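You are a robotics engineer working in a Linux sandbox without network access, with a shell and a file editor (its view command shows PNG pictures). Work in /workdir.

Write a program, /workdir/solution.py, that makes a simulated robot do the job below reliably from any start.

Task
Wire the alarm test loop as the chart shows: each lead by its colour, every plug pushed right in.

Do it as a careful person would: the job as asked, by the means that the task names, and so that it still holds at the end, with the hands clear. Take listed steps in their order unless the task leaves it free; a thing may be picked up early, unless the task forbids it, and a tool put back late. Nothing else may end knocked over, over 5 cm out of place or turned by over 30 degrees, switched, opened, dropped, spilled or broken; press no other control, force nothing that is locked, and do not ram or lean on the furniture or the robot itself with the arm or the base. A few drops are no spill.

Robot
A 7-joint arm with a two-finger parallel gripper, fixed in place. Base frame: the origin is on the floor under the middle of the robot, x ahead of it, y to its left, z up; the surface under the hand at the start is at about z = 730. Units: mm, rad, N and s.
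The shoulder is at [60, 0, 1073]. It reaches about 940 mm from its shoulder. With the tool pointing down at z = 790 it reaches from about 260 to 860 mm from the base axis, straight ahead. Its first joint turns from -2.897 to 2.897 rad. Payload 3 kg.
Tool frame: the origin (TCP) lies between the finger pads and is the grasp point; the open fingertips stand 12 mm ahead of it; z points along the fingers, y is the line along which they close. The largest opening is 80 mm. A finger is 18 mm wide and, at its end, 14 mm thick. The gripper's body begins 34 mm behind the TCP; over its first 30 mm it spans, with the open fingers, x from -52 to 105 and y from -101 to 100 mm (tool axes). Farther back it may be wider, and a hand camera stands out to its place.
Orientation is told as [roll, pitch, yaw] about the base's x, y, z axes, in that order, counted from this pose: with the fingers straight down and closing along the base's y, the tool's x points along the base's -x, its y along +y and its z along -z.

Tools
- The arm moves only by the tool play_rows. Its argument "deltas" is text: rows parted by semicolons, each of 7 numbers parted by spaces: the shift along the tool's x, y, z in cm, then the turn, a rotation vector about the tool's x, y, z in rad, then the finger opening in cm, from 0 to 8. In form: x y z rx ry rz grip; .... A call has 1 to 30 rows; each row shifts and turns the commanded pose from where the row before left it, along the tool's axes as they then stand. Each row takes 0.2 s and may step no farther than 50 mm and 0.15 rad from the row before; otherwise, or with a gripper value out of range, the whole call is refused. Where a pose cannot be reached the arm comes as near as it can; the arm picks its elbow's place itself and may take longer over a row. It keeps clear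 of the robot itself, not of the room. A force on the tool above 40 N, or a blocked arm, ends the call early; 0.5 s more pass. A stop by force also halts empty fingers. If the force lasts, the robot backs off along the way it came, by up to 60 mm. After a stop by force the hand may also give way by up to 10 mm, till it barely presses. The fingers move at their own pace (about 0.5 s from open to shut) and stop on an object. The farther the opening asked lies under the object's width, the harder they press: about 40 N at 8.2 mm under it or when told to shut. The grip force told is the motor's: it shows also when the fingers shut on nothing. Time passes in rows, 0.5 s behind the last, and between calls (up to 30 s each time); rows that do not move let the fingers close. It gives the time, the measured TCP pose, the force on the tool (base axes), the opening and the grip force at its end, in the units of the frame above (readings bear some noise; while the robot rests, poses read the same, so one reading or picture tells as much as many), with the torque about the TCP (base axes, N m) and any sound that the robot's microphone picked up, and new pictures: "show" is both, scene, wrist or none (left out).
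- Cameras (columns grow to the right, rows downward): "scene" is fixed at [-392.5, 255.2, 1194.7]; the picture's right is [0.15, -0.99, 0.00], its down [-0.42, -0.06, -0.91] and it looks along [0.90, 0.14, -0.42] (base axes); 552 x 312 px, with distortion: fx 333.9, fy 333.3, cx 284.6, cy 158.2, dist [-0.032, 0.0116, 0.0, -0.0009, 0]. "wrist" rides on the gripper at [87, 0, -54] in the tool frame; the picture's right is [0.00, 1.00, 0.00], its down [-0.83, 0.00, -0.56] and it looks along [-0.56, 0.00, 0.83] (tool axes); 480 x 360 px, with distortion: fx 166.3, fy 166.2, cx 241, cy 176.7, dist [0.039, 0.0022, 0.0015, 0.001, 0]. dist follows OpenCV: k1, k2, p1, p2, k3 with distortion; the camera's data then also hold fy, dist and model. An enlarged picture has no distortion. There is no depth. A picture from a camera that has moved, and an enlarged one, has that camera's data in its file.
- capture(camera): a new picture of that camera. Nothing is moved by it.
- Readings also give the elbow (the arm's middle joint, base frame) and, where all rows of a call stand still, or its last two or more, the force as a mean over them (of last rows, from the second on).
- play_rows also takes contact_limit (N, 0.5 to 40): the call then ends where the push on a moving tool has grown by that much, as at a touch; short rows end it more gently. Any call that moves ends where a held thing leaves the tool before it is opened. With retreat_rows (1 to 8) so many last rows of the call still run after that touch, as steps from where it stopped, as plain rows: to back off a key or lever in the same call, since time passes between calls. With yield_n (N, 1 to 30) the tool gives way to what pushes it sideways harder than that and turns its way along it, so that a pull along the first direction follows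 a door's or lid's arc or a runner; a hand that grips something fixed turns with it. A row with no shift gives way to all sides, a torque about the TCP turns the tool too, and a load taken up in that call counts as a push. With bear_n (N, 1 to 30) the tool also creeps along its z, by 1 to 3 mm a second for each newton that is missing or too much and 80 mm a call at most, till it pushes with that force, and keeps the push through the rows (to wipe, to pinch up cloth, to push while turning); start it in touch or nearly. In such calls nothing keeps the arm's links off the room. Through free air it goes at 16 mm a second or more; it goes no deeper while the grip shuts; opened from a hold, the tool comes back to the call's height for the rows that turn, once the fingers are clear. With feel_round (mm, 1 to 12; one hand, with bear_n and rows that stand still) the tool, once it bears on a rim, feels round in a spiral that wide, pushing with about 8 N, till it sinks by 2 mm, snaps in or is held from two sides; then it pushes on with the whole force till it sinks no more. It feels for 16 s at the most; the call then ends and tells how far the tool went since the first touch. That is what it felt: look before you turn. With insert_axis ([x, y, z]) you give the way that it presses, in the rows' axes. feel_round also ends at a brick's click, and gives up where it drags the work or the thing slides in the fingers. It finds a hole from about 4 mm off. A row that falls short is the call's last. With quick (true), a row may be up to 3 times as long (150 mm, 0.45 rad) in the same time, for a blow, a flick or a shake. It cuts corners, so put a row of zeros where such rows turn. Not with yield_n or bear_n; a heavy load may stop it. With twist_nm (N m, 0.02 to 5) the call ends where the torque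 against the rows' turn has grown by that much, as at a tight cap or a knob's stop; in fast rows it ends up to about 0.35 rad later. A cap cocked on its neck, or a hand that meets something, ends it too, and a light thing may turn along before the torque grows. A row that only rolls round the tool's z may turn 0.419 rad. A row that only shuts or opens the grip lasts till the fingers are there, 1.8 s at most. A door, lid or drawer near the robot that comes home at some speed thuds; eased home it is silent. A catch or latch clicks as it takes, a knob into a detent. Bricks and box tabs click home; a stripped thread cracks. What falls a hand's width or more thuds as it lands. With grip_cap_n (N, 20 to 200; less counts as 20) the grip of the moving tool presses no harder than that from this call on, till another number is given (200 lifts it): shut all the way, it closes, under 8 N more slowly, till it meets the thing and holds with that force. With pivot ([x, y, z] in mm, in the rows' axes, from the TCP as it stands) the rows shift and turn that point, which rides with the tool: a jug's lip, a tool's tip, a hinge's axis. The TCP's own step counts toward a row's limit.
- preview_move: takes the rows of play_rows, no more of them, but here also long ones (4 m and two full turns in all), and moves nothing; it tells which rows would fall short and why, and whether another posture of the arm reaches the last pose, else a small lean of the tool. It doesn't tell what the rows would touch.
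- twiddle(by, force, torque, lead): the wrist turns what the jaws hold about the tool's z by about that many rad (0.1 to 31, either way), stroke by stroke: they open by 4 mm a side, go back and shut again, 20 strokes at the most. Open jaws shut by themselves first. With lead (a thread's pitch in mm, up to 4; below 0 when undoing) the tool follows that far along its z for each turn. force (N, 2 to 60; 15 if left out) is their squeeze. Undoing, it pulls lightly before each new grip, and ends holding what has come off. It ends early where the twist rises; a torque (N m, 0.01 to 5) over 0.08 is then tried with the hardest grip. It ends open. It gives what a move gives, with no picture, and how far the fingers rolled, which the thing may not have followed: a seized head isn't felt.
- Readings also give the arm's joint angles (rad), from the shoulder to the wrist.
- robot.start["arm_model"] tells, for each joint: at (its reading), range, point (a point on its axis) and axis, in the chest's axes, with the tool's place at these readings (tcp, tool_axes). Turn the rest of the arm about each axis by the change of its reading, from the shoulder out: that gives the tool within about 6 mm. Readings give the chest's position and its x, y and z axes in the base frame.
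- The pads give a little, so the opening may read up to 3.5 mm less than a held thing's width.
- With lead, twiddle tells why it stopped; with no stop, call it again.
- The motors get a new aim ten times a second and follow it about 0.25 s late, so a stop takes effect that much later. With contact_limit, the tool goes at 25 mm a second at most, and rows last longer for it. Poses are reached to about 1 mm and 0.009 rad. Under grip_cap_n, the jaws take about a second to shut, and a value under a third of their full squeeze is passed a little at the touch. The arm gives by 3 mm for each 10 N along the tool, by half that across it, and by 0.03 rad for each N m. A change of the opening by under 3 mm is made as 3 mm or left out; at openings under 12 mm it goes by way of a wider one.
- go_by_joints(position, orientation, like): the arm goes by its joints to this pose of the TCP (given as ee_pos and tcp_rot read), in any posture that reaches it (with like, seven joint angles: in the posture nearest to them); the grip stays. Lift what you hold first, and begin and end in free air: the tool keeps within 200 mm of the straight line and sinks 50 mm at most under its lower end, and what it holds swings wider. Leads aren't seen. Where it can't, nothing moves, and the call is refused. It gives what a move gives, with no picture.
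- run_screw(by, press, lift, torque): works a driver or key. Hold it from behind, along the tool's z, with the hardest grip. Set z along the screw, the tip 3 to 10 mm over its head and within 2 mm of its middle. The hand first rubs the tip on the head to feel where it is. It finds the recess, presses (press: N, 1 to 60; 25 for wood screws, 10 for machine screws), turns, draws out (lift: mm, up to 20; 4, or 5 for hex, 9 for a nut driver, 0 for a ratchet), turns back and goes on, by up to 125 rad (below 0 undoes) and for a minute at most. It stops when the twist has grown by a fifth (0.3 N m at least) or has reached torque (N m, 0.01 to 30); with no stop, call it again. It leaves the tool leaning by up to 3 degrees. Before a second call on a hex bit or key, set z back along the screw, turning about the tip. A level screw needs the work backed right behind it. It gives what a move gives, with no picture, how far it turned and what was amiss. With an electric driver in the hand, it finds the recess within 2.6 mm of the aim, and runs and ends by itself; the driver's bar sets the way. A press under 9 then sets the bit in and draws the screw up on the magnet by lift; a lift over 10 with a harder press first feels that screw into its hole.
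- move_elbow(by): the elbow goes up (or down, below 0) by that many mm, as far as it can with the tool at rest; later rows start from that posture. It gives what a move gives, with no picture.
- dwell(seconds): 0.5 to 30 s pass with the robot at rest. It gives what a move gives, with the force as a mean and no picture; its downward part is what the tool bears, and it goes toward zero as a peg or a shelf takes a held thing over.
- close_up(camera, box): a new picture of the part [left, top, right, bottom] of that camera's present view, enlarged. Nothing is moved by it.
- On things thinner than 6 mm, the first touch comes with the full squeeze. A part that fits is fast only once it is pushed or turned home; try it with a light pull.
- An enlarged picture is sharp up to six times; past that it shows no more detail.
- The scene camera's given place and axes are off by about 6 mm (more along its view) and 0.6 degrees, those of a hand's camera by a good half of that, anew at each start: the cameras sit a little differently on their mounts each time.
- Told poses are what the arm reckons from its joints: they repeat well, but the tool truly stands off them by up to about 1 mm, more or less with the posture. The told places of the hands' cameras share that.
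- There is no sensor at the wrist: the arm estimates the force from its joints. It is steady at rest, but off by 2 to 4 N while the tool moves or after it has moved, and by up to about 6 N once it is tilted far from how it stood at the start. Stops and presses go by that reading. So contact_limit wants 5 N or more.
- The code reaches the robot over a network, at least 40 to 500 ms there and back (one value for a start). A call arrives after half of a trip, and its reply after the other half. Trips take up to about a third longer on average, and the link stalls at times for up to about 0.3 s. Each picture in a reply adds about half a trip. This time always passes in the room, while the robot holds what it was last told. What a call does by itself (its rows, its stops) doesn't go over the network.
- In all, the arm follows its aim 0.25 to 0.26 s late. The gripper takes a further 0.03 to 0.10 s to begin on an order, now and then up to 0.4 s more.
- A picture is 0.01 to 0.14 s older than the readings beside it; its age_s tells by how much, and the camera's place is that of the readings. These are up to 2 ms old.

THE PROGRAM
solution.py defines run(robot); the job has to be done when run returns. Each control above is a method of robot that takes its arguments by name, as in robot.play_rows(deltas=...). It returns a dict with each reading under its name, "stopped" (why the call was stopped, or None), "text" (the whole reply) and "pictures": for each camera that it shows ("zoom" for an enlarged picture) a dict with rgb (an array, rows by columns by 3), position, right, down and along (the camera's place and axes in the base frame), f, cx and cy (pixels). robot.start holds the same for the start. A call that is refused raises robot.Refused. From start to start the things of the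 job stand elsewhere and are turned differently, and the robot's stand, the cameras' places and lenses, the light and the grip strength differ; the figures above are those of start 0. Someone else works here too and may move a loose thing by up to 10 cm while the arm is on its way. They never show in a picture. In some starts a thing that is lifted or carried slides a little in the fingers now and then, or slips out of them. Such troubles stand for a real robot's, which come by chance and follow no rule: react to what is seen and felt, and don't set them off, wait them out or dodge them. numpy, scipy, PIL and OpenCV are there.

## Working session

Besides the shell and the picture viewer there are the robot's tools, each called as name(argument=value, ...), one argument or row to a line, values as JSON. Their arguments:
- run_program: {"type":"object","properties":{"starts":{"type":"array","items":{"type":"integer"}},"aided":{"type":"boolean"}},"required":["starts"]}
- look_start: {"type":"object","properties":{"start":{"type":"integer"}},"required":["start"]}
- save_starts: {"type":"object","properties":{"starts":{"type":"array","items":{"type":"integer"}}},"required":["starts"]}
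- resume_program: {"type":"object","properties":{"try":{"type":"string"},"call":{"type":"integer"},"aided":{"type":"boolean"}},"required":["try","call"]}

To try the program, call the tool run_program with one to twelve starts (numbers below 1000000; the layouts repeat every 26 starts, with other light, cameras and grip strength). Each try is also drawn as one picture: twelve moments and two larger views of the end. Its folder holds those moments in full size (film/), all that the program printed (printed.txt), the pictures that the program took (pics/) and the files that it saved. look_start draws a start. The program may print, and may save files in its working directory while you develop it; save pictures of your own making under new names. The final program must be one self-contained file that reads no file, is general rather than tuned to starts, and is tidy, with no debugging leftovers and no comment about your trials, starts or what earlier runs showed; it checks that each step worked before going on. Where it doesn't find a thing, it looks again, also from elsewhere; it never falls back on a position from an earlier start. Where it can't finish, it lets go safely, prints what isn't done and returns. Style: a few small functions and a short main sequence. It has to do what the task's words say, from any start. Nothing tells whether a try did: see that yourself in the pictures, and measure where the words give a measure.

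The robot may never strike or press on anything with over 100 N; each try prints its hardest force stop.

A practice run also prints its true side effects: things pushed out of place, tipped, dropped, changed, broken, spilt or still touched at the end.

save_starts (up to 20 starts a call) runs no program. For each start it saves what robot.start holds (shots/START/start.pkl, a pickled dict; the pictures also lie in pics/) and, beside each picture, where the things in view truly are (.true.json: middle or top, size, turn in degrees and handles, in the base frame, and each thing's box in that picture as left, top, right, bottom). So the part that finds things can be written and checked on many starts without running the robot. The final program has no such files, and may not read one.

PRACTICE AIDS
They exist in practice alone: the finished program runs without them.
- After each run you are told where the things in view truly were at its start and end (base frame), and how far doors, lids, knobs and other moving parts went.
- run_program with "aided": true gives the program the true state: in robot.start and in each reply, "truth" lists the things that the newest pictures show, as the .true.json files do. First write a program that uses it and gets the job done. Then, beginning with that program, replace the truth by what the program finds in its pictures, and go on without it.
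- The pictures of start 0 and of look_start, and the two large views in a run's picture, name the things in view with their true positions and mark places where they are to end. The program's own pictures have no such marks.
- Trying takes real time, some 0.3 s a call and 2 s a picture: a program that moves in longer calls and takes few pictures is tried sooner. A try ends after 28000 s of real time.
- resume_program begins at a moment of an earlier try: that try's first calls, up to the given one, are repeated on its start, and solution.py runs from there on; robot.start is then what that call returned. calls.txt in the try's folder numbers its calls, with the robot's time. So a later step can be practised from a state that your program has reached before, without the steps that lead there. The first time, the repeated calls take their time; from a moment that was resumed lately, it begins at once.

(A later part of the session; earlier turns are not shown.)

View /workdir/dev/m.png

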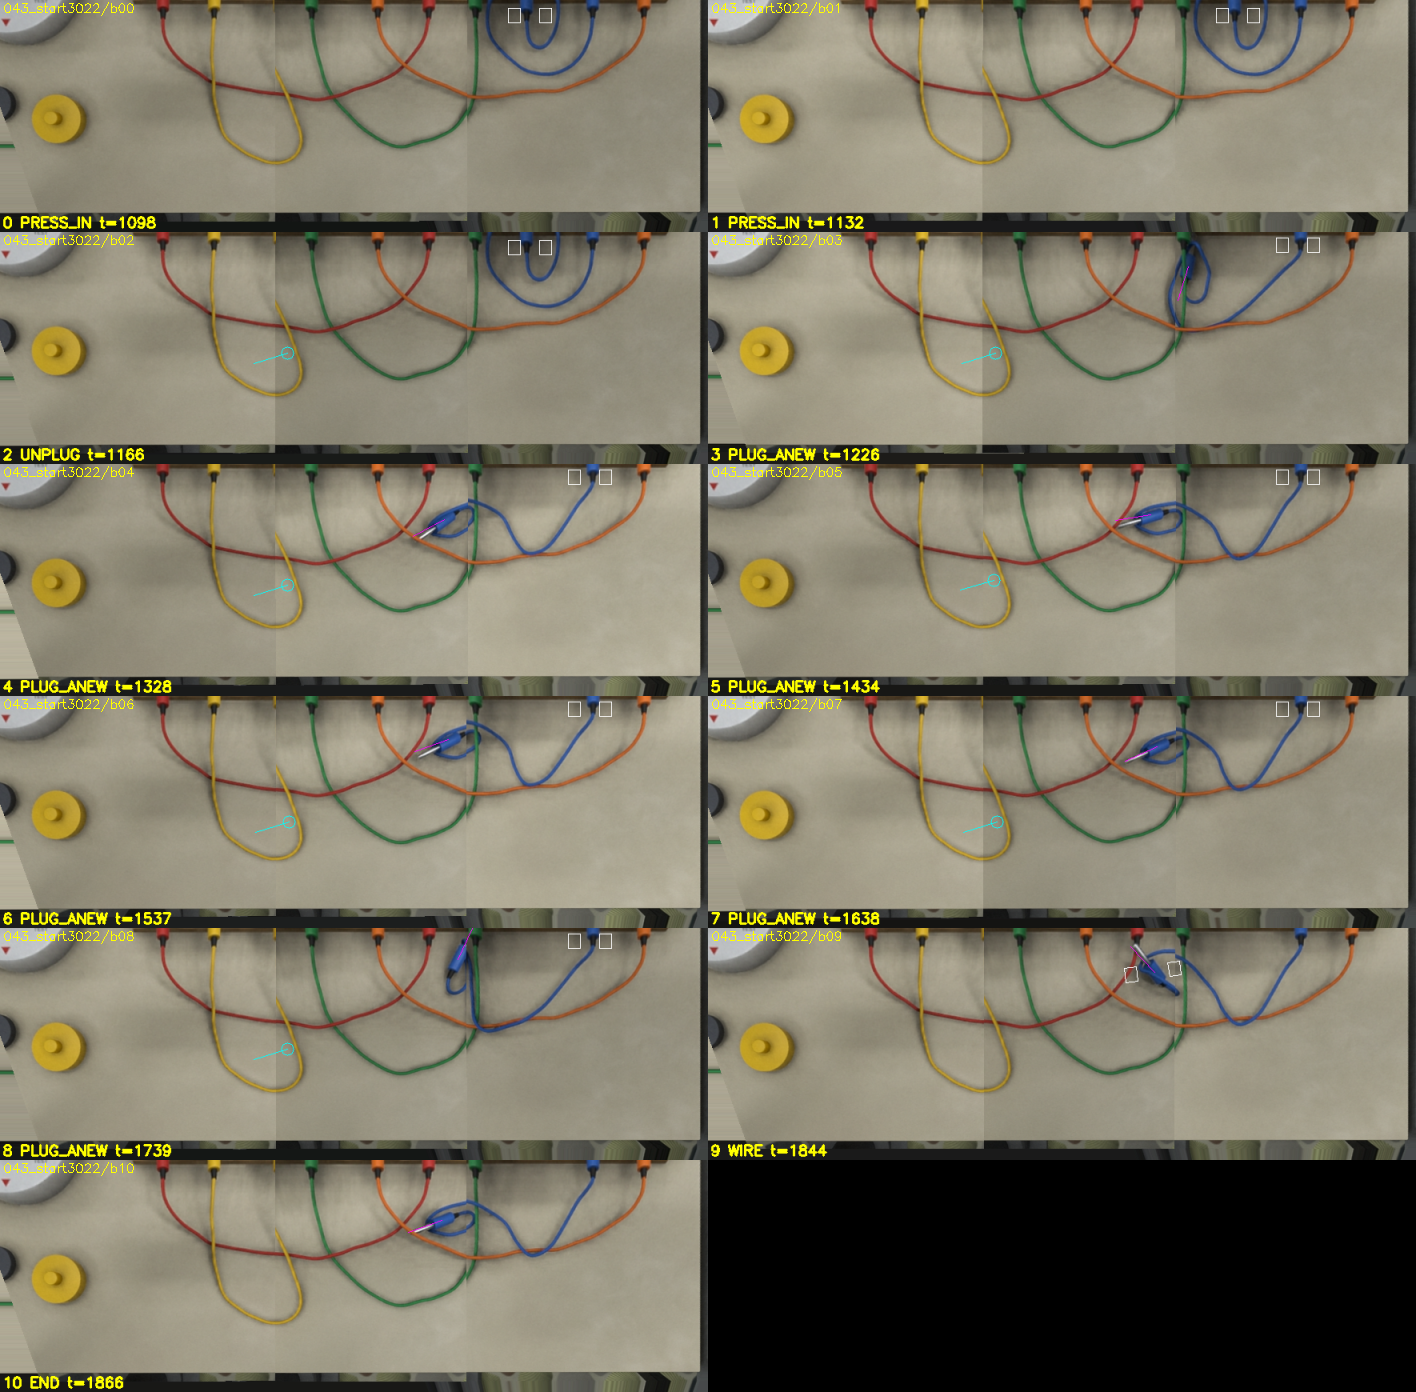

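```bash
cd /workdir && ls src dev && wc -l src/*.py && cat dev/final.sh && cat src/e_*.py
```

```text
dev:
base.py
build.sh
cache
e41.py
e42.py
ed.py
final.sh
final_a.py
final_b.fit.pkl
final_b.py
gaps0.pkl
gaps1.pkl
geo.py
hand.py
hand_set.pkl
hand_set.py
kinds.py
lay.py
ld.py
m.png
m2.png
mont.py
o1.txt
o2.txt
pic_at.py
replay.py
resume.py
sc0.png
sc1.png
src_017
src_020
src_028
src_030
src_031
src_032
src_035
src_037
sum.py
surveys.py
surveys2.py
t_again.py
t_bold.py
t_creep.py
t_droop.py
t_gap.py
t_gap2.py
t_gap3.py
t_hand.py
t_hand2.py
t_hand3.py
t_hand4.py
t_land.py
t_lean.py
t_roll.py
t_row.py
t_row2.py
t_row3.py
t_step.py
t_survey.py
t_why.py
t_x.py
try_g.fit.pkl
try_g.py
unused.py
w0.png
w1.png
x1.py
x10.py
x11.py
x2.py
x3.py
x4.py
x5.py
x6.py
x7.py
x8.py
x9.py

src:
a_arm.py
b_row.py
c_sight.py
d_plan.py
e_job.py
z_debug.py
  186 src/a_arm.py
   91 src/b_row.py
  197 src/c_sight.py
  238 src/d_plan.py
  491 src/e_job.py
   40 src/z_debug.py
 1243 total
cd /workdir && cat src/[a-e]_*.py | grep -vE '(^\s*|: )(log|draw|dump)\(|# debug' > solution.py && python3 -m py_compile solution.py

# ---------------------------------------------------------------- looking and getting about

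LOOKOUTS = (410, 380, 90), (300, 330, 90), (520, 330, 90), (450, 200, 45), (450, 0, 0), (410, -380, -90)
LEAN_BIAS = 1.2 * DEG  # by which a barrel's outline overstates its droop


class Lookout:
    """The arm in the row's frame, and what its camera finds."""

    def __init__(self, robot):
        self.arm = Arm(robot)
        self.row = self.chart = self.white = None
        self.fast = set()  # the sockets whose plug was heard to snap in

    def here(self):
        return self.row.to_row(self.arm.aim[0])

    def go(self, at, yaw=FACING, lean=0.0, roll=0.0, **options):
        return self.arm.move(self.row.pose(at, yaw, lean, roll), **options)

    def sweep(self, at, yaw, lean, eager=1, **options):
        """Ease straight there, the hand turning the way that its last joint allows; the more eager, the sooner."""
        arm, row, start = self.arm, self.row, self.here()
        first = arm.unwound(arm.aim[0], yaw_of(arm.aim[1])) - row.angle
        last = arm.unwound(row.to_base(at), yaw + row.angle) - row.angle
        return arm.move(*[row.pose(start + (at - start) * t, last + (first - last) * (1 - t) ** eager, lean)
                          for t in np.sin(np.linspace(0, np.pi / 2, 21)[1:]) ** 2], **options)

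    def rise(self, height=HIGH, **options):
        """Straight up, and back from the devices."""
        (pos, rot), (x, y, z) = self.arm.aim, self.here()
        return z > height - 1 or self.arm.move((pos + UP * min(45, height - z), rot),
                                               (self.row.to_base([x, min(y, -70), height]), rot), **options)

    def fly(self, at, yaw=FACING, lean=0.0, roll=0.0):
        """With an empty hand: up, across by the joints, and down to the pose."""
        self.rise()
        above = self.row.pose([at[0], min(at[1], -70), max(at[2], HIGH)], yaw, lean)
        if not (self.arm.swing_to(*above) or self.arm.move(above)):
            return False
        return at[2] >= HIGH or self.go(at, yaw, lean, roll)

    def find_row(self):
        """Look for the sockets from one place after another."""
        arm = self.arm
        for x, y, yaw in LOOKOUTS:
            pose = np.array([x, y, BENCH_TOP + 270]), tool(yaw * DEG, 10 * DEG)
            if arm.swing_to(*pose) or arm.move(pose):
                self.row = spot_row(arm.look(), yaw * DEG)
                if self.row and self.calibrate():
                    return True
        return False

    def calibrate(self):
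        """Fit the row and the camera's mounting to close views of the sockets."""
        pictures = []
        for at, yaw, lean in (((-190, -80, 125), 135, 0), ((-190, -60, 90), 90, 0), ((-130, -80, 125), 45, 5),
                              ((130, -80, 125), 45, 15), ((150, -60, 100), 90, 25), ((130, -80, 125), 135, 5)):
            if self.go(at, yaw * DEG, lean * DEG) if pictures else self.fly(at, yaw * DEG, lean * DEG):
                pictures.append(self.arm.look().picture)
        row, fix = self.row, np.zeros(6)
        for reach, least in ((20, 8), (6, 15)):
            sightings = [(picture, socket_marks(View(picture, fix), row, reach)) for picture in pictures]
            if sum(len(marks) for _, marks in sightings) < least:
                return False
            row, fix, misfit = fit_row(sightings, row)
        log('row', row.numbers, fix[:3], misfit, sum(len(marks) for _, marks in sightings))
        if misfit < 2:
            self.row, self.arm.fix = row, fix
        return misfit < 2

    def find_chart(self):
        """Read the chart behind the devices, from several places if need be."""
        for x, y, z, lean in ((0, -70, 260, 45), (0, -110, 230, 45), (60, -90, 300, 40), (-40, -130, 300, 50)):
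            if self.fly((x, y, z), FACING, lean * DEG):
                self.chart = read_chart(self.arm.look([90, 20, 390, 245]), self.row)
                if self.chart:
                    return True
        return False

    def survey(self, aside=0):
        """Look over the whole bench; aside moves the viewpoints."""
        views, xs = [], [-275, -35, 205]
        for x in xs[::-1] if self.here()[0] > 0 else xs:
            at = (x - aside, -95 - abs(aside) / 2, HIGH)
            self.go(at, lean=-10 * DEG) if views else self.fly(at, lean=-10 * DEG)
            views.append(self.arm.look([90, 0, 390, 225]))
        if self.white is None:
            self.white = np.median(views[1].rgb.reshape(-1, 3), axis=0)
        dump(self, views)
        return Bench(views, self.row, self.white, self.chart, self.fast)

    def look_again(self, plug):
        """The plug as it shows from close by, or None if it no longer lies there.

        In this slanting view a plug that is propped up on cords seems farther off than it is.
        """
        row, start = self.row, np.r_[plug.at[:2], plug.yaw]
        view = self.arm.look_at(row.to_base(plug.at), 4.5)
        mask = paint(cv2.GaussianBlur(view.rgb, (0, 0), 1), self.white, DIMMEST * 0.1, 0.3) == plug.colour
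        (x, y, yaw), filled = fit_barrel(
            view, mask, lambda p: (row.to_base([*p[:2], RADIUS]), heading(p[2] + row.angle)), [start], [2, 2, 0.08])
        log('again', np.r_[x, y, yaw] - start, filled)
        if filled < 0.8 or np.hypot(x - start[0], y - start[1]) > 12:
            return None
        at, away = np.array([x, y, RADIUS]), heading(yaw_of(self.arm.rot) - row.angle)
        return Plug(plug.colour, at - max((at - plug.at) @ away - 1.5, 0) * away, yaw)

    def look_in_hand(self, colour, held):
        """The barrel's middle in the tool frame and the lean that makes it level, with the view."""
        pos, rot = self.arm.pos, self.arm.rot
        view = self.arm.look_at(pos + rot @ (held[:3] + [-11, 0, 0]), 4)
        rgb = cv2.GaussianBlur(view.rgb, (0, 0), 1) + 2.0
        grey = np.median((rgb / rgb.mean(-1, keepdims=True)).reshape(-1, 3), axis=0)
        mask = paint(rgb, 150 * grey, DIMMEST * 0.1, 0.2) == colour
        starts = [held + [x, 0, z, lean] for x, z, lean in product((0, -5, 5), (0, -3, 3), (0, -0.15, 0.15))]
        found, filled = fit_barrel(view, mask, lambda p: (pos + rot @ p[:3], rot @ [-np.cos(p[3]), 0, np.sin(p[3])]),
                                   starts, [1.5, 0.5, 1, 0.04], 4)
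        log('in hand', found[:3], found[3] / DEG, 'was', held[:3], held[3] / DEG, filled)
        between_pads = (abs(found[:3] - [-2, 0, 8]) < [12, 4, 11]).all()
        return (found + [0, 0, 0, LEAN_BIAS] if filled > 0.8 and between_pads else None), view


# ---------------------------------------------------------------- handling the leads

ENTERED, STAYS = 18.0, 22.0  # depths of the pin: guided by its socket, safe to let go
PUSH, TUG = 25.0, 14.0  # N: the push that seats a plug, the hardest pull on a cord
ROCKING = np.repeat([1.5, -1.5, -1.5, 1.5], 3) * DEG


class Hand(Lookout):
    """The moves that the job is made of. Those that another follows from tell whether they worked."""

    def holding(self):
        return self.arm.opening == 0 and 10.5 < self.arm.gap < 14.2

    def approach(self, at, yaw, lean, opening, roll=0.0):
        self.rise()
        self.arm.jaws(opening)
        return self.fly(at + HOVER * UP, yaw, lean, roll)

    def close_on(self, at, yaw, lean, roll=0.0):
        """Come down round a barrel and grip it."""
        opening = self.arm.opening
        if not self.go(at, yaw, lean, roll, step=4, contact_limit=10):
            return False
        log('down', self.row.to_row(self.arm.pos) - at, self.arm.force)
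        self.arm.jaws(0)
        log('gap', self.arm.gap)
        if not self.holding():
            self.arm.jaws(opening)
        return self.holding()

    def drag(self, drag):
        """Set the shut fingers on a cord and draw it along the bench."""
        if (self.approach(drag.at, drag.yaw, drag.lean, 0)
                and self.go(drag.at + 6 * UP, drag.yaw, drag.lean, step=4, contact_limit=12)
                and self.go(drag.at, drag.yaw, drag.lean, step=3)):
            self.go(drag.at + drag.shift, drag.yaw, drag.lean, step=5, contact_limit=22)
        log('dragged', self.here() - drag.at, self.arm.force, self.arm.gap)
        end = self.here()
        self.go(end + 12 * UP, drag.yaw, drag.lean)
        self.go(end + 0.4 * (drag.at - end) + 20 * UP, drag.yaw, drag.lean, step=12)
        self.shed()

    def shed(self):
        """Rise from among the cords, and shake off any that hangs on the fingers."""
        x, y, _ = self.here()
        rot = self.arm.aim[1]
        for aside in (0, 30, -30):
            self.arm.move((self.arm.aim[0] + UP * (70 - self.here()[2]), rot),
                          (self.row.to_base([x + aside, min(y, -85), 70]), rot), step=15, contact_limit=TUG)
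            for opening in (70, 0, 70) if aside else (70,):
                self.arm.jaws(opening)
            if self.rise(contact_limit=7):
                return
            log('hooked')

    def pick(self, plug, grasp):
        """Take a plug that lies on the bench; gives how it is held, or None."""
        seen = self.approach(grasp.at, grasp.yaw, grasp.lean, grasp.opening) and self.look_again(plug)
        if seen and self.close_on(grasp.at + seen.at - plug.at,
                                  grasp.yaw + np.clip(wrap(seen.yaw - plug.yaw), -0.06, 0.06), grasp.lean):
            return hold(grasp.lean, self.row.to_row(self.arm.pos)[2] - RADIUS)
        return None

    def hoist(self, lean):
        """Lift the held lead until it hangs clear of all others."""
        yaw, rightmost = (0, 100) if np.cos(yaw_of(self.arm.aim[1]) - self.row.angle) > 0 else (np.pi, -40)
        top = np.array([np.clip(self.here()[0], -220, rightmost), -115, HOIST])
        return self.rise(CARRY, step=10, contact_limit=TUG) and self.sweep(top, yaw, lean, contact_limit=TUG)

    def lay(self, landing, turned=0.0):
        """Lay the hanging lead on top of the others, its far plug at the landing; the held one may be turned round."""
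        path, yaw = laying_path(landing)
        return (self.sweep(path[0], yaw + turned, LEANS[0])
                and self.arm.move(*[self.row.pose(at, yaw + turned, LEANS[0]) for at in path], step=14))

    def poised(self, socket, held, roll, depth, offset=0.0):
        """The pose that holds the plug level, its tip that deep in the socket."""
        pos, rot = self.row.pose(tcp_at(socket, held, roll, depth), FACING, held[3], roll)
        return pos + offset, rot

    def depth(self, held):
        """How far the held plug's tip is behind the devices' face."""
        return self.row.to_row(self.arm.pos + self.arm.rot @ held[:3])[1] + HALF + PIN

    def bring(self, at, yaw, lean, eager=1):
        """Take the held plug to above that place, unless its cord tugs."""
        return (self.rise(CARRY, step=10, contact_limit=TUG)
                and self.sweep(np.r_[at[:2], CARRY], yaw, lean, eager, contact_limit=TUG))

    def carry(self, socket, held, roll, slackening):
        """Bring the held plug before the socket. Turning it early makes a slackening cord bow away from the devices."""
        return (self.bring(tcp_at(socket, held, roll, -40), FACING, held[3], 4 if slackening else 1)
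                and self.arm.move(self.poised(socket, held, roll, -40), step=18) and self.holding())

    def insert(self, planner, socket, held):
        """Line the held plug up with the socket, push it in and let go."""
        arm, row = self.arm, self.row
        self.fast.discard(socket)
        for _ in range(3):
            held, view = self.look_in_hand(self.chart[socket], held)
            way = held is not None and self.holding() and planner.way_in(socket, held)
            log('way', way)
            if not way:
                return False
            deepest, roll = way
            seen = see_socket(view, row, socket, 4)
            offset = 0.0 if seen is None else seen - row.sockets[socket]
            poised = partial(self.poised, socket, held, roll, offset=offset)
            if arm.move(poised(-40), poised(-7), step=12):
                unloaded, arm.snapped = arm.force, False
                if self.enter(poised, held):
                    self.push_home(socket, deepest + 8 * (deepest == PIN) - self.depth(held), unloaded)
                    if socket in self.fast or self.depth(held) > STAYS:
                        self.let_go()
                        return True
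            if not arm.move((arm.pos - 25 * row.inward, arm.aim[1]), poised(-40), step=10):
                return False
        return False

    def enter(self, poised, held):
        """Bring the pin well into the hole; feel for it if it meets the rim."""
        arm = self.arm
        arm.move(poised(ENTERED), step=1.6, contact_limit=16)
        reached = self.depth(held)
        log('entered', self.depth(held), arm.force)
        if reached < 9 and arm.move(poised(min(reached, 0) - 1), step=3):
            arm.move(arm.aim, arm.aim, bear_n=10, feel_round=5, insert_axis=(arm.aim[1].T @ self.row.inward).tolist())
            arm.aim = arm.pos, arm.rot
            log('felt', self.depth(held), arm.force, arm.reply.get('heard'))
        return self.depth(held) > min(9, max(reached, 0) + 5) and self.holding()

    def push_home(self, socket, farthest, unloaded):
        """Push the held plug until it has snapped in and stands, giving way sideways and rocking it if it sticks."""
        arm, inward, mouth = self.arm, self.row.inward, self.row.sockets[socket]
        start, gone, rocking = arm.pos, 0.0, iter(ROCKING)
        for _ in range(40):
            force, before, gone = arm.force - unloaded, gone, (arm.pos - start) @ inward
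            push = -force @ inward
            stands = push > PUSH - 6 and gone - before < 0.8
            pitch = next(rocking, None) if stands else 0.0
            log('  push', gone, 'of', farthest, force, pitch, arm.reply.get('heard'))
            if arm.snapped:
                self.fast.add(socket)
            if stands and socket in self.fast or pitch is None or gone > farthest - 0.5:
                break
            shift = min((PUSH - push) / 3, 3, farthest - gone + 1) * inward + 0.15 * (force + push * inward)
            rock = Rotation.from_rotvec(pitch * self.row.axes[:, 0]).as_matrix()
            if not arm.move((mouth + rock @ (arm.aim[0] - mouth) + shift, rock @ arm.aim[1]), step=2):
                break
        if socket not in self.fast: log('no snap')

    def let_go(self):
        """Take the load off, open, and back away from the devices."""
        self.arm.move((self.arm.pos, self.arm.aim[1]))
        self.arm.jaws(24)
        self.arm.move((self.arm.aim[0] - 8 * self.row.inward + 4 * UP, self.arm.aim[1]))

    def put_down(self, at, yaw):
        """Lay what the hand may still hold on the bench, and open."""
        if self.arm.opening == 0 and self.arm.gap > 2:
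            if np.linalg.norm((self.here() - at)[:2]) > 50:
                self.rise(CARRY, step=18)
                self.sweep(np.r_[at[:2], CARRY], yaw, LEANS[0], step=18)
            self.go(np.r_[at[:2], 21], yaw, LEANS[0], step=5, contact_limit=8)
        self.arm.jaws(30)
        self.shed()

    def put_back(self, grasp):
        self.put_down(np.minimum(grasp.at, [300, -90, 0]), grasp.yaw)

    def lay_out(self, planner, colour, grasp, turned=0.0):
        """Hoist the held lead, lay it along the row in the open, and let go."""
        landing, end = planner.open_place(colour, turned)
        if self.hoist(grasp.lean) and self.lay(landing, turned):
            self.put_down(end, 0.0)
        else:
            self.put_back(grasp)

    def shift(self, planner, plug, grasp):
        """Move a loose lead into the open by a grasp that would not serve to plug it in."""
        turned = np.pi * (np.cos(grasp.yaw - plug.yaw) < 0)
        if self.pick(plug._replace(yaw=plug.yaw + turned), grasp) is not None:
            self.lay_out(planner, plug.colour, grasp, turned)

    def plug_in(self, planner, socket, grasp, held, landing):
        """Take the held plug to its socket; with a landing, lay the lead out anew on the way."""
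        hoisted = landing and self.hoist(grasp.lean)
        if ((landing is None or hoisted and self.lay(landing)) and self.carry(socket, held, grasp.roll, not landing)
                and self.insert(planner, socket, held)):
            return True
        log('failed', self.arm.reply['stopped'])
        planner.failed[socket, grasp.lean] += 1
        if hoisted and self.holding():
            self.lay_out(planner, landing.colour, grasp)
        else:
            self.put_back(grasp)
        return False

    def wire(self, planner, plug, grasp, socket, landing=None):
        """Take a plug from the bench to its socket."""
        held = self.pick(plug, grasp)
        return held is not None and self.plug_in(planner, socket, grasp, held, landing)

    def draw_back(self, grasp, distance):
        """Take hold of the plug in a socket and pull it back."""
        if not (self.approach(grasp.at, FACING, grasp.lean, grasp.opening, grasp.roll)
                and self.close_on(grasp.at, FACING, grasp.lean, grasp.roll)):
            return False
        if not distance or self.go(grasp.at - [0, distance, 0], FACING, grasp.lean, grasp.roll, step=3):
            return True
        self.let_go()
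        return False

    def plug_anew(self, planner, grasp, socket, landing=None):
        """Pull a plug out and put it in again; with a landing, lay its lead out anew in between."""
        return self.draw_back(grasp, PIN + 25) and self.plug_in(planner, socket, grasp, hold(grasp.lean), landing)

    def unplug(self, grasp, socket, landing):
        """Pull a plug out and lay it at the landing, which straightens a cord that is in its way."""
        if self.draw_back(grasp, PIN + 25):
            self.fast.discard(socket)
            if self.bring(landing.at, landing.yaw, LEANS[0]):
                self.put_down(landing.at, landing.yaw)
            else:
                self.put_back(grasp)

    def press_in(self, grasp, socket, gap):
        """Push home the plug that is in a socket. One that has not snapped in is given a run-up."""
        self.arm.snapped, gap = False, max(gap, 0)
        run_up = 0 if socket in self.fast else max(15 - gap, 0)
        if self.draw_back(grasp, run_up):
            self.arm.move((self.arm.pos, self.arm.aim[1]))
            self.push_home(socket, gap + run_up + 10, self.arm.force)
            self.let_go()


# ---------------------------------------------------------------- the job

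MOST_STEPS = 80
HOME_WITHIN = 2.2  # the widest gap that a seated plug may seem to show


class Job(Hand):
    """Chooses the next move from what a survey shows."""

    def __init__(self, robot):
        super().__init__(robot)
        self.chance = np.random.default_rng(0)
        self.tries, self.failed, self.steps = Counter(), Counter(), iter(range(MOST_STEPS))
        self.freed = None  # the lead that the last move was to bring into the open

    def undone(self, bench):
        """The sockets whose plug is not both seen and heard to be right in."""
        return [s for s in range(len(self.chart)) if bench.plugged.get(s, PIN) > HOME_WITHIN or s not in self.fast]

    def first_moves(self, planner, colour, sockets):
        """(cost, kind, move) for a loose lead. Those near the devices or the bench's edge come first."""
        plugs = [p for p in planner.bench.plugs if p.colour == colour]
        landings = list(planner.landings(colour, sockets))
        if not (plugs and landings):
            return
        cost, socket, landing = cheapest(landings)
        out = -np.array([p.at[1] for p in plugs])
        cost += min((out.mean() - 100) / 7, (250 - out.max()) / 12) - 8 * (colour == self.freed)
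        grasps = [planner.grasp(plug, socket, DROOP) for plug in plugs]
        stuck = (self.tries[colour, 'first'] > 1 and colour != self.freed
                 or not any(grasp and grasp.cost < 8 + 2 * self.tries[colour, 'shift'] for grasp in grasps))
        for plug, grasp in zip(plugs, grasps):
            if grasp:
                yield cost + grasp.cost, 'first', partial(self.wire, planner, plug, grasp, socket, landing)
            grasp, drag = stuck and planner.any_grasp(plug), stuck and planner.drag(plug)
            if grasp:
                yield cost + 2 + grasp.cost, 'shift', partial(self.shift, planner, plug, grasp)
            if drag:
                yield cost + 5 + 0.3 * drag.cost, 'drag', partial(self.drag, drag)

    def second_moves(self, planner, colour, sockets):
        """(cost, kind, move) for a lead with one plug in; if it can be, it is finished at once."""
        taken, free = sorted(sockets, key=lambda s: s not in planner.bench.plugged)
        for plug in planner.bench.plugs:
            grasp = plug.colour == colour and planner.grasp(plug, free)
            if grasp:
                yield (grasp.cost - 25 + 12 * self.tries[colour, 'second'], 'second',
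                       partial(self.wire, planner, plug, grasp, free))
        landings = [option for option in planner.landings(colour, sockets) if option[1] == taken]
        grasp = planner.regrasp(taken)
        if grasp and landings:
            cost, _, landing = cheapest(landings)
            yield cost + 6, 'anew', partial(self.plug_anew, planner, grasp, taken, landing)

    def pressing_moves(self, planner, colour, sockets):
        """(cost, kind, move) for the plugs of a lead that are in their sockets, but not right in."""
        plugged = planner.bench.plugged
        for socket in set(sockets) & set(self.undone(planner.bench)) & set(plugged):
            grasp, tries = planner.regrasp(socket), self.tries[colour, socket]
            away = cheapest(way for way in planner.landings(colour, sockets) if way[1] != socket and way[1] in plugged)
            if not grasp or tries > 9 and socket in self.fast:
                continue
            if tries % 3 < 2:
                yield 30 * tries - 40, socket, partial(self.press_in, grasp, socket, plugged[socket])
            elif away:
                yield 30 * tries - 40, socket, partial(self.unplug, grasp, socket, away[2])
            else:
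                yield 30 * tries - 40, socket, partial(self.plug_anew, planner, grasp, socket)

    def step(self, bench):
        """Make the most promising move; False if the survey offers none."""
        planner, options = Planner(self.arm, self.row, bench, self.chance, self.failed), []
        for colour in range(len(COLOURS)):
            sockets = [s for s, c in enumerate(self.chart) if c == colour]
            count = sum(s in bench.plugged for s in sockets)
            moves = list(self.pressing_moves(planner, colour, sockets))
            if count < 2:
                moves += (self.second_moves if count else self.first_moves)(planner, colour, sockets)
            options += [(cost + self.tries[colour, kind] * self.chance.uniform(1, 4), (colour, kind), move)
                        for cost, kind, move in moves]
        if not options:
            return False
        _, (colour, kind), move = cheapest(options)
        self.tries[colour, kind] += 1
        self.freed = colour if kind in ('shift', 'drag') else None
        if kind in ('first', 'anew'):
            self.tries[colour, 'second'] = 0
        draw(bench, move)
        move()
        return True

    def wire_up(self):
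        """Look and move in turn until all plugs are in; gives the last survey."""
        bench = self.survey()
        for count in self.steps:
            if not self.undone(bench):
                break
            bench = self.survey(0 if self.step(bench) else (40, -30, 0, 20, -50, 0)[count % 6])
        return bench

    def firm_up(self, bench):
        """Push each plug once more: a tug on its cord may have eased it out."""
        planner = Planner(self.arm, self.row, bench, self.chance, self.failed)
        for socket, gap in bench.plugged.items():
            log('FIRM', socket)
            grasp = planner.regrasp(socket)
            if grasp:
                self.press_in(grasp, socket, gap)

    def work(self):
        """Do the job; gives what is left undone, in words."""
        if not (self.find_row() and self.find_chart()):
            return ['the sockets or the chart could not be made out, so nothing is wired']
        self.firm_up(self.wire_up())
        bench = self.wire_up()
        self.fly((-20, -130, 300), lean=5 * DEG)
        draw(bench)
        return ['the %s plug for socket %d from the left is not right in' % (COLOURS[self.chart[s]], s + 1)
                for s in self.undone(bench)]


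def run(robot):
    job = Job(robot)
    try:
        left = job.work()
    except robot.Refused as refusal:
        left = ['the wiring was broken off with %d of 10 plugs in (%s)' % (len(job.fast), refusal)]
        if job.row:
            job.put_down(np.array([0.0, -140.0, 0.0]), FACING)
    for words in left:
        print('Not done: %s.' % words)
```

```bash
cd /workdir && cat src/a_arm.py src/d_plan.py
```

```text
"""Wire the alarm test loop: read the chart, then push each lead's plugs into their sockets.

The hand camera finds the row of sockets and reads the chart. Then the bench is surveyed before
every move. A lead is hoisted clear of the others, laid on top of them and plugged in end by end;
one that the fingers cannot get at is first drawn or lifted into the open. A plug counts as right in
once it has been heard to snap and is seen to sit against its socket. Lengths are in mm, angles in rad.
"""
from collections import Counter, namedtuple
from copy import copy
from functools import partial
from itertools import product

import cv2
import numpy as np
from scipy import ndimage, optimize
from scipy.spatial.transform import Rotation

DEG = np.pi / 180
UP = np.array([0.0, 0.0, 1.0])
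TOOL_DOWN = np.diag([-1.0, 1.0, -1.0])
SHOULDER = (60.0, 0.0, 0.0)  # from the chest


# ---------------------------------------------------------------- geometry

def turn(axis, angle):
    return Rotation.from_euler(axis, angle).as_matrix()


def heading(yaw):
    return np.array([np.cos(yaw), np.sin(yaw), 0.0])


def wrap(angle):
    return (angle + np.pi) % (2 * np.pi) - np.pi


def tool(yaw, lean=0.0, roll=0.0):
    """Tool axes: the camera faces yaw, the fingers lean that way, and all rolls about that line."""
    return turn('z', yaw) @ turn('x', roll) @ TOOL_DOWN @ turn('y', -lean)


def yaw_of(rot):
    return np.arctan2(-rot[0, 1], rot[1, 1])


def grid(xs, ys):
    """Points (x, y, 0), rows along ys and columns along xs."""
    x, y = np.meshgrid(xs, ys)
    return np.stack([x, y, np.zeros_like(x)], -1).astype(float)


class View:
    """A picture of the hand camera, its told pose set right by a small shift and turn."""

    def __init__(self, picture, fix):
        self.picture = picture
        self.rgb = picture['rgb']
        axes = np.array([picture[k] for k in ('right', 'down', 'along')]).T
        self.eye = picture['position'] + axes @ fix[:3]
        self.axes = axes @ Rotation.from_rotvec(fix[3:]).as_matrix()

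    def project(self, points):
        p, local = self.picture, (np.asarray(points) - self.eye) @ self.axes
        depth = np.maximum(local[..., 2], 1e-3)
        x, y = np.clip(local[..., 0] / depth, -9, 9), np.clip(local[..., 1] / depth, -9, 9)
        k1, k2, p1, p2, k3 = p.get('dist', np.zeros(5))
        r = x * x + y * y
        gain = 1 + r * (k1 + r * (k2 + r * k3))
        u = x * gain + 2 * p1 * x * y + p2 * (r + 2 * x * x)
        v = y * gain + 2 * p2 * x * y + p1 * (r + 2 * y * y)
        return np.stack([p['cx'] + p['f'] * u, p['cy'] + p.get('fy', p['f']) * v], -1)

    def sees(self, points, margin=0):
        uv = self.project(points)
        return ((uv >= margin) & (uv <= np.array(self.rgb.shape[1::-1]) - 1 - margin)).all(-1)

    def sample(self, points, image=None):
        """The picture, or a map of its size, at a two-dimensional array of points."""
        uv = self.project(points).astype(np.float32)
        return cv2.remap(self.rgb if image is None else image, uv[..., 0], uv[..., 1],
                         cv2.INTER_LINEAR, borderMode=cv2.BORDER_REPLICATE)

    def around(self, point, reach, factor):
        """The pixels within reach of a point, enlarged."""
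        p, corner = self.picture, self.project(point) - reach
        warp = np.c_[np.eye(2), -corner] * factor
        part = copy(self)
        part.rgb = cv2.warpAffine(self.rgb, warp, (2 * reach * factor,) * 2, flags=cv2.INTER_CUBIC)
        part.picture = dict(p, cx=(p['cx'] - corner[0]) * factor, cy=(p['cy'] - corner[1]) * factor,
                            f=p['f'] * factor, fy=p.get('fy', p['f']) * factor)
        return part


# ---------------------------------------------------------------- the arm

class Arm:
    """Straight moves to poses in the base frame, the jaws, and the hand camera."""

    def __init__(self, robot):
        self.robot = robot
        self.fix = np.zeros(6)
        self.opening, self.snapped = 80.0, False
        self.note(robot.start)
        self.aim = self.pos, self.rot
        self.shoulder = np.add(robot.start['chest position'], SHOULDER)
        lens = self.look().picture
        self.lens = dict(lens, position=self.rot.T @ (lens['position'] - self.pos),
                         **{k: self.rot.T @ lens[k] for k in ('right', 'down', 'along')})

    def note(self, reply):
        self.reply = reply
        self.pos = np.array(reply['ee_pos'], float)
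        self.rot = turn('xyz', reply['tcp_rot']) @ TOOL_DOWN
        self.gap = reply['finger_gap']
        self.snapped |= 'snap' in str(reply.get('heard'))
        self.force = np.array(reply.get('mean force', reply['wrist_force']), float)

    def rows(self, poses, step, swing=0.14):
        """Rows from the commanded pose through the poses, each with the pose that it ends at."""
        (pos, rot), rows = self.aim, []
        for goal, axes in poses:
            spin = Rotation.from_matrix(rot.T @ axes).as_rotvec()
            count = int(np.ceil(max(np.linalg.norm(goal - pos) / step, np.linalg.norm(spin) / swing, 1)))
            shift = (goal - pos) / count
            for _ in range(count):
                numbers = np.r_[rot.T @ shift / 10, spin / count, self.opening / 10]
                pos, rot = pos + shift, rot @ Rotation.from_rotvec(spin / count).as_matrix()
                rows.append((' '.join('%.5f' % n for n in numbers), (pos, rot)))
        return rows

    def move(self, *poses, step=40, **options):
        """Go through the poses; False if the call was stopped or fell short."""
        rows = self.rows(poses, step)
        for first in range(0, len(rows), 30):
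            part = rows[first:first + 30]
            self.note(self.robot.play_rows(deltas=';'.join(text for text, _ in part), **options))
            self.aim = part[-1][1]
            if self.reply['stopped'] or any(key.startswith('out of reach') for key in self.reply):
                self.aim = self.pos, self.rot
                return False
        return True

    def swing_to(self, pos, rot):
        """Go by the joints, to the posture with the elbow up and the wrist unflipped."""
        ray = pos - self.shoulder
        azimuth = np.arctan2(ray[1], ray[0])
        like = [azimuth, 0.4, 0.0, 2.1, 0.0, 0.9, azimuth - self.unwound(pos, yaw_of(rot))]
        angles = Rotation.from_matrix(rot @ TOOL_DOWN).as_euler('xyz')
        try:
            self.note(self.robot.go_by_joints(position=pos.tolist(), orientation=angles.tolist(), like=like))
        except self.robot.Refused:
            return False
        arrived = not self.reply['stopped'] and np.linalg.norm(self.pos - pos) < 5
        self.aim = (pos, rot) if arrived else (self.pos, self.rot)
        return arrived

    def unwound(self, pos, yaw):
        """The yaw, counted from the middle of the last joint's range there without crossing its ends."""
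        middle = np.arctan2(*(pos - self.shoulder)[1::-1]) + 45 * DEG
        return middle + wrap(yaw - middle)

    def within_reach(self, pos, rot, spare=0.0):
        """Whether the pose leaves the elbow a little bent and the last joint short of its ends."""
        ray = pos - 207 * rot[:, 2] - self.shoulder
        along = ray @ rot[:, 2]
        spin = wrap(yaw_of(rot) - np.arctan2(ray[1], ray[0]) - 45 * DEG)
        return np.hypot(along, np.sqrt(ray @ ray - along ** 2) - 88) < 708 - spare and abs(spin) < 150 * DEG

    def jaws(self, opening):
        self.opening = opening
        self.move(self.aim, self.aim)

    def look(self, box=None):
        if box is None:
            return View(self.robot.capture(camera='wrist')['pictures']['wrist'], self.fix)
        reply = self.robot.close_up(camera='wrist', box=[int(b) for b in box])
        return View(reply['pictures']['zoom'], self.fix)

    def look_at(self, point, zoom):
        """An enlarged picture with the point as near its middle as can be."""
        full = np.array(self.lens['rgb'].shape[1::-1])
        size = np.round(full / zoom)
        middle = View(self.lens, self.fix).project(self.rot.T @ (point - self.pos))
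        corner = np.clip(np.round(middle - size / 2), 0, full - size)
        return self.look([*corner, *(corner + size)])

# ---------------------------------------------------------------- room for the hand

Grasp = namedtuple('Grasp', 'cost at yaw lean roll opening')
Drag = namedtuple('Drag', 'cost at yaw lean shift')

HOIST, HIGH, CARRY = 500.0, 200.0, 95.0  # TCP heights: a lead hanging free, travelling, carrying a plug
HOVER = 55.0  # over a grasp
DEEP, SHALLOW, PRESSING = 1.6, 5.0, 1.7  # fingertip heights: on a free barrel, on one among cords, on a cord
FINGER_ROOM = 7.0  # between the fingers and the barrel's front
LEANS = np.array([10, 15, 20, 25]) * DEG
ROLLS = np.array([0, -8, 8, -14, -18, -22, -25]) * DEG
DROOP = 9 * DEG  # how far a hoisted plug may tip in the fingers
LAID_SPAN = 458.0  # from plug to plug of a lead that is laid out straight
LAST_RESORT = 40.0  # the cost of a move that disturbs another lead's cord


def tip_drop(lean):
    """How far the lowest edge of the fingertips lies under the TCP."""
    return 12 * np.cos(lean) + 9 * np.sin(lean)


def hold_point(lean):
    """Where along the barrel the TCP leaves the fingers room before the socket's face."""
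    return HALF - FINGER_ROOM - 9 * np.cos(lean) - 12 * np.sin(lean)


def hold(lean, height=None):
    """A held plug: its barrel's middle in the tool frame, and the lean at which it is level."""
    height = DEEP + tip_drop(lean) - RADIUS if height is None else height
    return np.r_[tool(0, lean).T @ [-hold_point(lean), 0, -height], lean]


def tcp_at(socket, held, roll, depth):
    """Where the TCP is when the held plug's tip is that deep in the socket."""
    return [SOCKET_X[socket], depth - HALF - PIN, SOCKET_HEIGHT] - tool(FACING, held[3], roll) @ held[:3]


def laying_path(landing):
    """Where the hand goes to lay a hanging lead from the landing on, and the yaw that it keeps."""
    yaw = landing.yaw + np.pi
    steps = ((35, HOIST), (35, 465), (70, 435), (155, 380), (275, 265))
    return [landing.at * [1, 1, 0] + [0, 10, height] + along * heading(yaw) for along, height in steps], yaw


def clearance(points, at, rot, opening):
    """How near the hand comes to the points. Its parts are boxes that reach back along the tool."""
    inner = opening / 2 if opening else -9
    back, front, near, far, tip = np.array([[-9, 9, inner, opening / 2 + 15, 12],
                                            [-11, 11, inner, opening / 2 + 32, -8],
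                                            [-21, 21, -99, 101, -34],
                                            [-52, 0, -99, 22, -45],
                                            [0, 105, -99, 28, -46]]).T
    x, y, z = ((points - at) @ rot).T[..., None]
    return np.max([back - x, x - front, near - abs(y), abs(y) - far, z - tip], 0).min(initial=99)


def ridge(xs, profile):
    """Points of a (y, z) profile, drawn out along the row."""
    return np.array([(x, y, z) for x in xs for y, z in profile], float)


DEVICES = np.vstack([
    ridge(np.arange(-330, 331, 6), [(-4, 10), (0, 25), (0, 42), (0, 58), (14, 70), (14, 81), (40, 96), (40, 110)]),
    ridge(np.arange(230, 303, 6), [(18, 88), (25, 96), (32, 106)]),
    ridge(np.arange(-540, -400, 6), [(-40, 15), (-40, 30), (-30, 44), (0, 44)])])
STUB = ridge([-4, 4], [(-44, 31), (-50, 29), (-56, 26), (-62, 22)])  # the stiff cord behind a seated plug


def cheapest(options):
    """The option whose first entry, its cost, is least; None if there is none."""
    return min(options, key=lambda option: option[0], default=None)


def plug_points(at, yaw):
    """Points on the upper half of a plug."""
    arc = np.array([[0, np.cos(a), np.sin(a)] for a in np.arange(0, 181, 45) * DEG])
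    rings = [(along, RADIUS) for along in np.linspace(-HALF, HALF, 8)]
    rings += [(along, 3.4) for along in np.r_[-HALF - BOOT:-HALF:4, HALF + 4:HALF + PIN + 1:4]]
    return at + np.vstack([radius * arc + [along, 0, 0] for along, radius in rings]) @ frame(yaw)


class Planner:
    """Chooses grasps and drags that the arm reaches and that keep the hand off other things.

    failed counts for each (socket, lean) how often a plug so held did not get in.
    """

    def __init__(self, arm, row, bench, chance, failed):
        self.arm, self.row, self.bench, self.chance, self.failed = arm, row, bench, chance, failed
        seated = [plug_points([SOCKET_X[s], -HALF - gap, SOCKET_HEIGHT], FACING) for s, gap in bench.plugged.items()]
        self.fixed = np.vstack([DEVICES, CELLS[::4, ::4][bench.bulky[::4, ::4]] + 30 * UP, *seated])

    def loose(self, but=None):
        return np.vstack([np.zeros((0, 3))] + [plug_points(p.at, p.yaw) for p in self.bench.plugs if p is not but])

    def free(self, at, yaw, lean, roll, opening, margin=3.0):
        return (self.arm.within_reach(*self.row.pose(at, yaw, lean, roll))
                and clearance(self.fixed, at, tool(yaw, lean, roll), opening) > margin)

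    def roll_at(self, socket, held, depth=PIN, margin=2.0):
        """The least roll with which the held plug can be pushed that deep into the socket, or None."""
        return next((roll for roll in ROLLS
                     if self.free(tcp_at(socket, held, roll, depth), FACING, held[3], roll, 24, margin)), None)

    def way_in(self, socket, held):
        """How deep the hand has room to push the plug as it now sits, and at what roll; or None."""
        rolls = ((depth, self.roll_at(socket, held, depth, 0.5)) for depth in (PIN, PIN - 3, PIN - 6))
        return next((way for way in rolls if way[1] is not None and held[3] < 35 * DEG), None)

    def regrasp(self, socket):
        """The way to take hold of the plug that is in a socket, or None."""
        for lean in LEANS[1:]:
            roll = self.roll_at(socket, hold(lean))
            if roll is not None:
                at = tcp_at(socket, hold(lean), roll, PIN - max(self.bench.plugged[socket], 0))
                return Grasp(0, at, FACING, lean, roll, 24)
        return None

    def cords_near(self, at, yaw, along, across):
        """The square millimetres of cord in a patch on both sides of a line."""
        return lookup(self.bench.cords, at + grid(along, np.r_[-across, across]) @ frame(yaw)).sum()

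    def burial(self, plug, behind=LAST_RESORT):
        """The cost of lifting the plug if another cord lies over it, or just behind it."""
        if (self.cords_near(plug.at, plug.yaw, np.arange(-12, 13), np.arange(0.5, 5)) > 12
                or self.cords_near(plug.at, plug.yaw, np.arange(HALF + 5, HALF + PIN - 3), np.array([0.5])) > 4):
            return LAST_RESORT
        tail = plug.at + grid(np.arange(-HALF - BOOT - 12, -HALF), [-0.5, 0.5]) @ frame(plug.yaw)
        return behind * (self.others_at(plug.colour, tail) > 7)

    def others_at(self, colour, points):
        """At how many of the points a cord of another colour shows."""
        return (lookup(self.bench.cords, points) - lookup(self.bench.masks[colour], points)).clip(0).sum()

    def grips(self, plug, lean, extra):
        """Each Grasp of the barrel that there is room for, the hand facing about as the plug points."""
        near = self.loose()
        near = near[np.linalg.norm(near - plug.at, axis=1) < 130]
        for skew, opening in product(np.array([0, -12, 12, -24, 24, -36, 36]) * DEG, (18, 21, 26, 32, 40)):
            yaw = plug.yaw + skew
            middle = plug.at + 7 * abs(skew) * heading(plug.yaw)
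            cords = self.cords_near(middle, yaw, np.arange(-13, 12), np.arange(6, opening / 2 + 17))
            trapped = self.cords_near(middle, yaw, np.arange(-13, 12), np.arange(RADIUS + 1, opening / 2 + 1))
            at = middle + hold_point(lean) * heading(yaw)
            at[2] = (SHALLOW if cords > 6 else DEEP) + tip_drop(lean)
            room = clearance(near, at, tool(yaw, lean), opening)
            if room > 1.8 and self.free(at, yaw, lean, 0, opening):
                cost = (abs(skew) * 7 + lean * 5 + opening * 0.02 + 0.4 * max(5 - room, 0) + extra
                        + (cords > 6) * (0.6 + 2 * lean + 3 * abs(skew)) + cords * 0.004 + trapped * 0.03)
                yield Grasp(cost, at, yaw, lean, 0.0, opening)

    def grasp(self, plug, socket, droop=0.0):
        """The best way to take the plug by its barrel so that it can go to the socket, or None.

        A grasp is preferred that still serves if the plug droops that much in the fingers.
        """
        options, buried = [], self.burial(plug)
        for lean in LEANS:
            roll = self.roll_at(socket, hold(lean))
            if roll is not None:
                risk = sum(self.way_in(socket, hold(lean) - [0, 0, 0, droop * part]) is None for part in (0.5, 1, 1.5))
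                extra = buried + risk + 4 * abs(roll) + 2.5 * self.failed[socket, lean]
                options += [grip._replace(roll=roll) for grip in self.grips(plug, lean, extra)]
        return cheapest(options)

    def any_grasp(self, plug):
        """The best way to take the plug, either way round, when its lead is only to be moved; or None."""
        ways, buried = (plug, plug._replace(yaw=plug.yaw + np.pi)), self.burial(plug, 4)
        return cheapest(grip for way, lean in product(ways, (0.0, LEANS[0])) for grip in self.grips(way, lean, buried))

    def crowding(self, colour, at, yaw):
        """The cost of laying a plug of that colour there, among the other things."""
        others = [plug_points(p.at, p.yaw)[::3] for p in self.bench.plugs if p.colour != colour]
        others = np.vstack([self.fixed[self.fixed[:, 1] < -45], np.full((1, 3), 999), *others])
        room = np.linalg.norm((others - at - 10 * heading(yaw))[:, :2], axis=1).min()
        under = self.others_at(colour, at + grid(np.arange(-24, 31, 2), np.arange(-24, 25, 2)) @ frame(yaw))
        return (0.06 * max(70 - room, 0) + 0.4 * max(42 - room, 0) + 0.007 * under + 0.02 * abs(at[1] + 150)
                + 0.4 * self.chance.random())

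    def landings(self, colour, sockets):
        """(cost, socket, Plug): a lead's first socket, and where its far plug may then be laid."""
        for (socket, side), y, span in product(zip(sockets, (1, -1)), range(-128, -180, -6), (395, 370)):
            ray = np.array([side * np.sqrt(span ** 2 - (y + 38) ** 2), y + 38, 0])
            landing = Plug(colour, ray + [SOCKET_X[socket], -38, RADIUS], np.arctan2(ray[1], ray[0]))
            path, yaw = laying_path(landing)
            if abs(landing.at[0]) < 300 and self.arm.within_reach(*self.row.pose(path[0], yaw, LEANS[0]), 12):
                yield self.crowding(*landing) + 0.06 * (395 - span), socket, landing

    def open_place(self, colour, turned):
        """Where a loose lead is best laid along the row: the far plug's landing, and the held plug's place.

        The hand is to face right, so a lead whose plug it holds turned round is laid from the right.
        """
        xs, yaw = ((140, 160, 180), 0.0) if turned else ((-275, -255, -235, -215), np.pi)
        places = grid(xs, np.arange(-134, -180, -8)).reshape(-1, 3) + RADIUS * UP
        span = LAID_SPAN * heading(yaw + np.pi)
        at = min(places, key=lambda p: self.crowding(colour, p, yaw) + self.crowding(colour, p + span, yaw + np.pi))
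        return Plug(colour, at, yaw), at + span

    def drag(self, plug):
        """The best way to put the shut fingers on the plug's cord and draw it into the open, or None."""
        stubs = np.vstack([STUB[:0], *(STUB + [SOCKET_X[s], 0, 0] for s in self.bench.plugged)])
        cord = self.bench.follow(plug.colour, plug.at - (HALF + BOOT) * heading(plug.yaw), plug.yaw + np.pi, 150)
        stances, holds = ((6 * DEG, 7), (14 * DEG, 4), (22 * DEG, 2.5), (22 * DEG, 6)), []
        for (count, point), yaw, (lean, inset) in product(enumerate(cord), np.arange(0, 181, 15) * DEG, stances):
            at = point - (12 * np.sin(lean) - 9 * np.cos(lean) + inset) * heading(yaw)
            at[2] = PRESSING + tip_drop(lean)
            if lookup(self.bench.masks[plug.colour], point[None])[0] > 0.5:
                patch = point + grid(np.arange(-inset - 2, 20 - inset), np.arange(-16, 17)) @ frame(yaw)
                squeeze = max(2 - clearance(stubs, at, tool(yaw, lean), 0), 0)
                cost = (0.5 * count + 3 * lean + abs(yaw - FACING) + (lean > 0.3) * 0.4 * inset
                        + 0.04 * self.others_at(plug.colour, patch) + LAST_RESORT * (squeeze > 0) + squeeze)
                holds.append((cost + self.chance.random(), at, yaw, lean))
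        loose = self.loose()
        for cost, at, yaw, lean in sorted(holds, key=lambda hold: hold[0]):
            if self.free(at + 2 * UP, yaw, lean, 0, 0, 2.5) and clearance(loose, at, tool(yaw, lean), 0) > 2:
                way = cheapest(self.ways_out(plug, at, yaw, lean))
                if way:
                    return Drag(cost + way[0], at, yaw, lean, way[1])
        return None

    def ways_out(self, plug, at, yaw, lean):
        """(cost, shift) of the straight drags that are free from this hold."""
        others, ways = self.loose(plug), []
        for angle, length in product(np.arange(0, 360, 22.5) * DEG, range(40, 131, 15)):
            shift = length * heading(angle)
            goal, path = plug.at + shift, np.outer(np.linspace(0.2, 1, 5), shift)
            astray = np.linalg.norm(goal[:2] - np.clip(goal[:2], [-320, -210], [290, -114]))
            if astray > 60 or not all(self.free(at + 2 * UP + step, yaw, lean, 0, 0, 2.5) for step in path):
                continue
            swept = (path[:, None] + [at, plug.at, plug.at + 30 * heading(plug.yaw)]).reshape(-1, 1, 3)
            bumps = (np.linalg.norm((others - swept)[..., :2], axis=-1).min(0) < 18).sum()
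            crowd = (np.linalg.norm((others - goal)[:, :2], axis=-1) < 36).sum()
            ways.append((0.3 * astray + 0.04 * length + 0.04 * bumps + 0.05 * crowd
                         + 0.05 * max(shift @ heading(plug.yaw), 0) + self.chance.random(), shift))
        return ways
```

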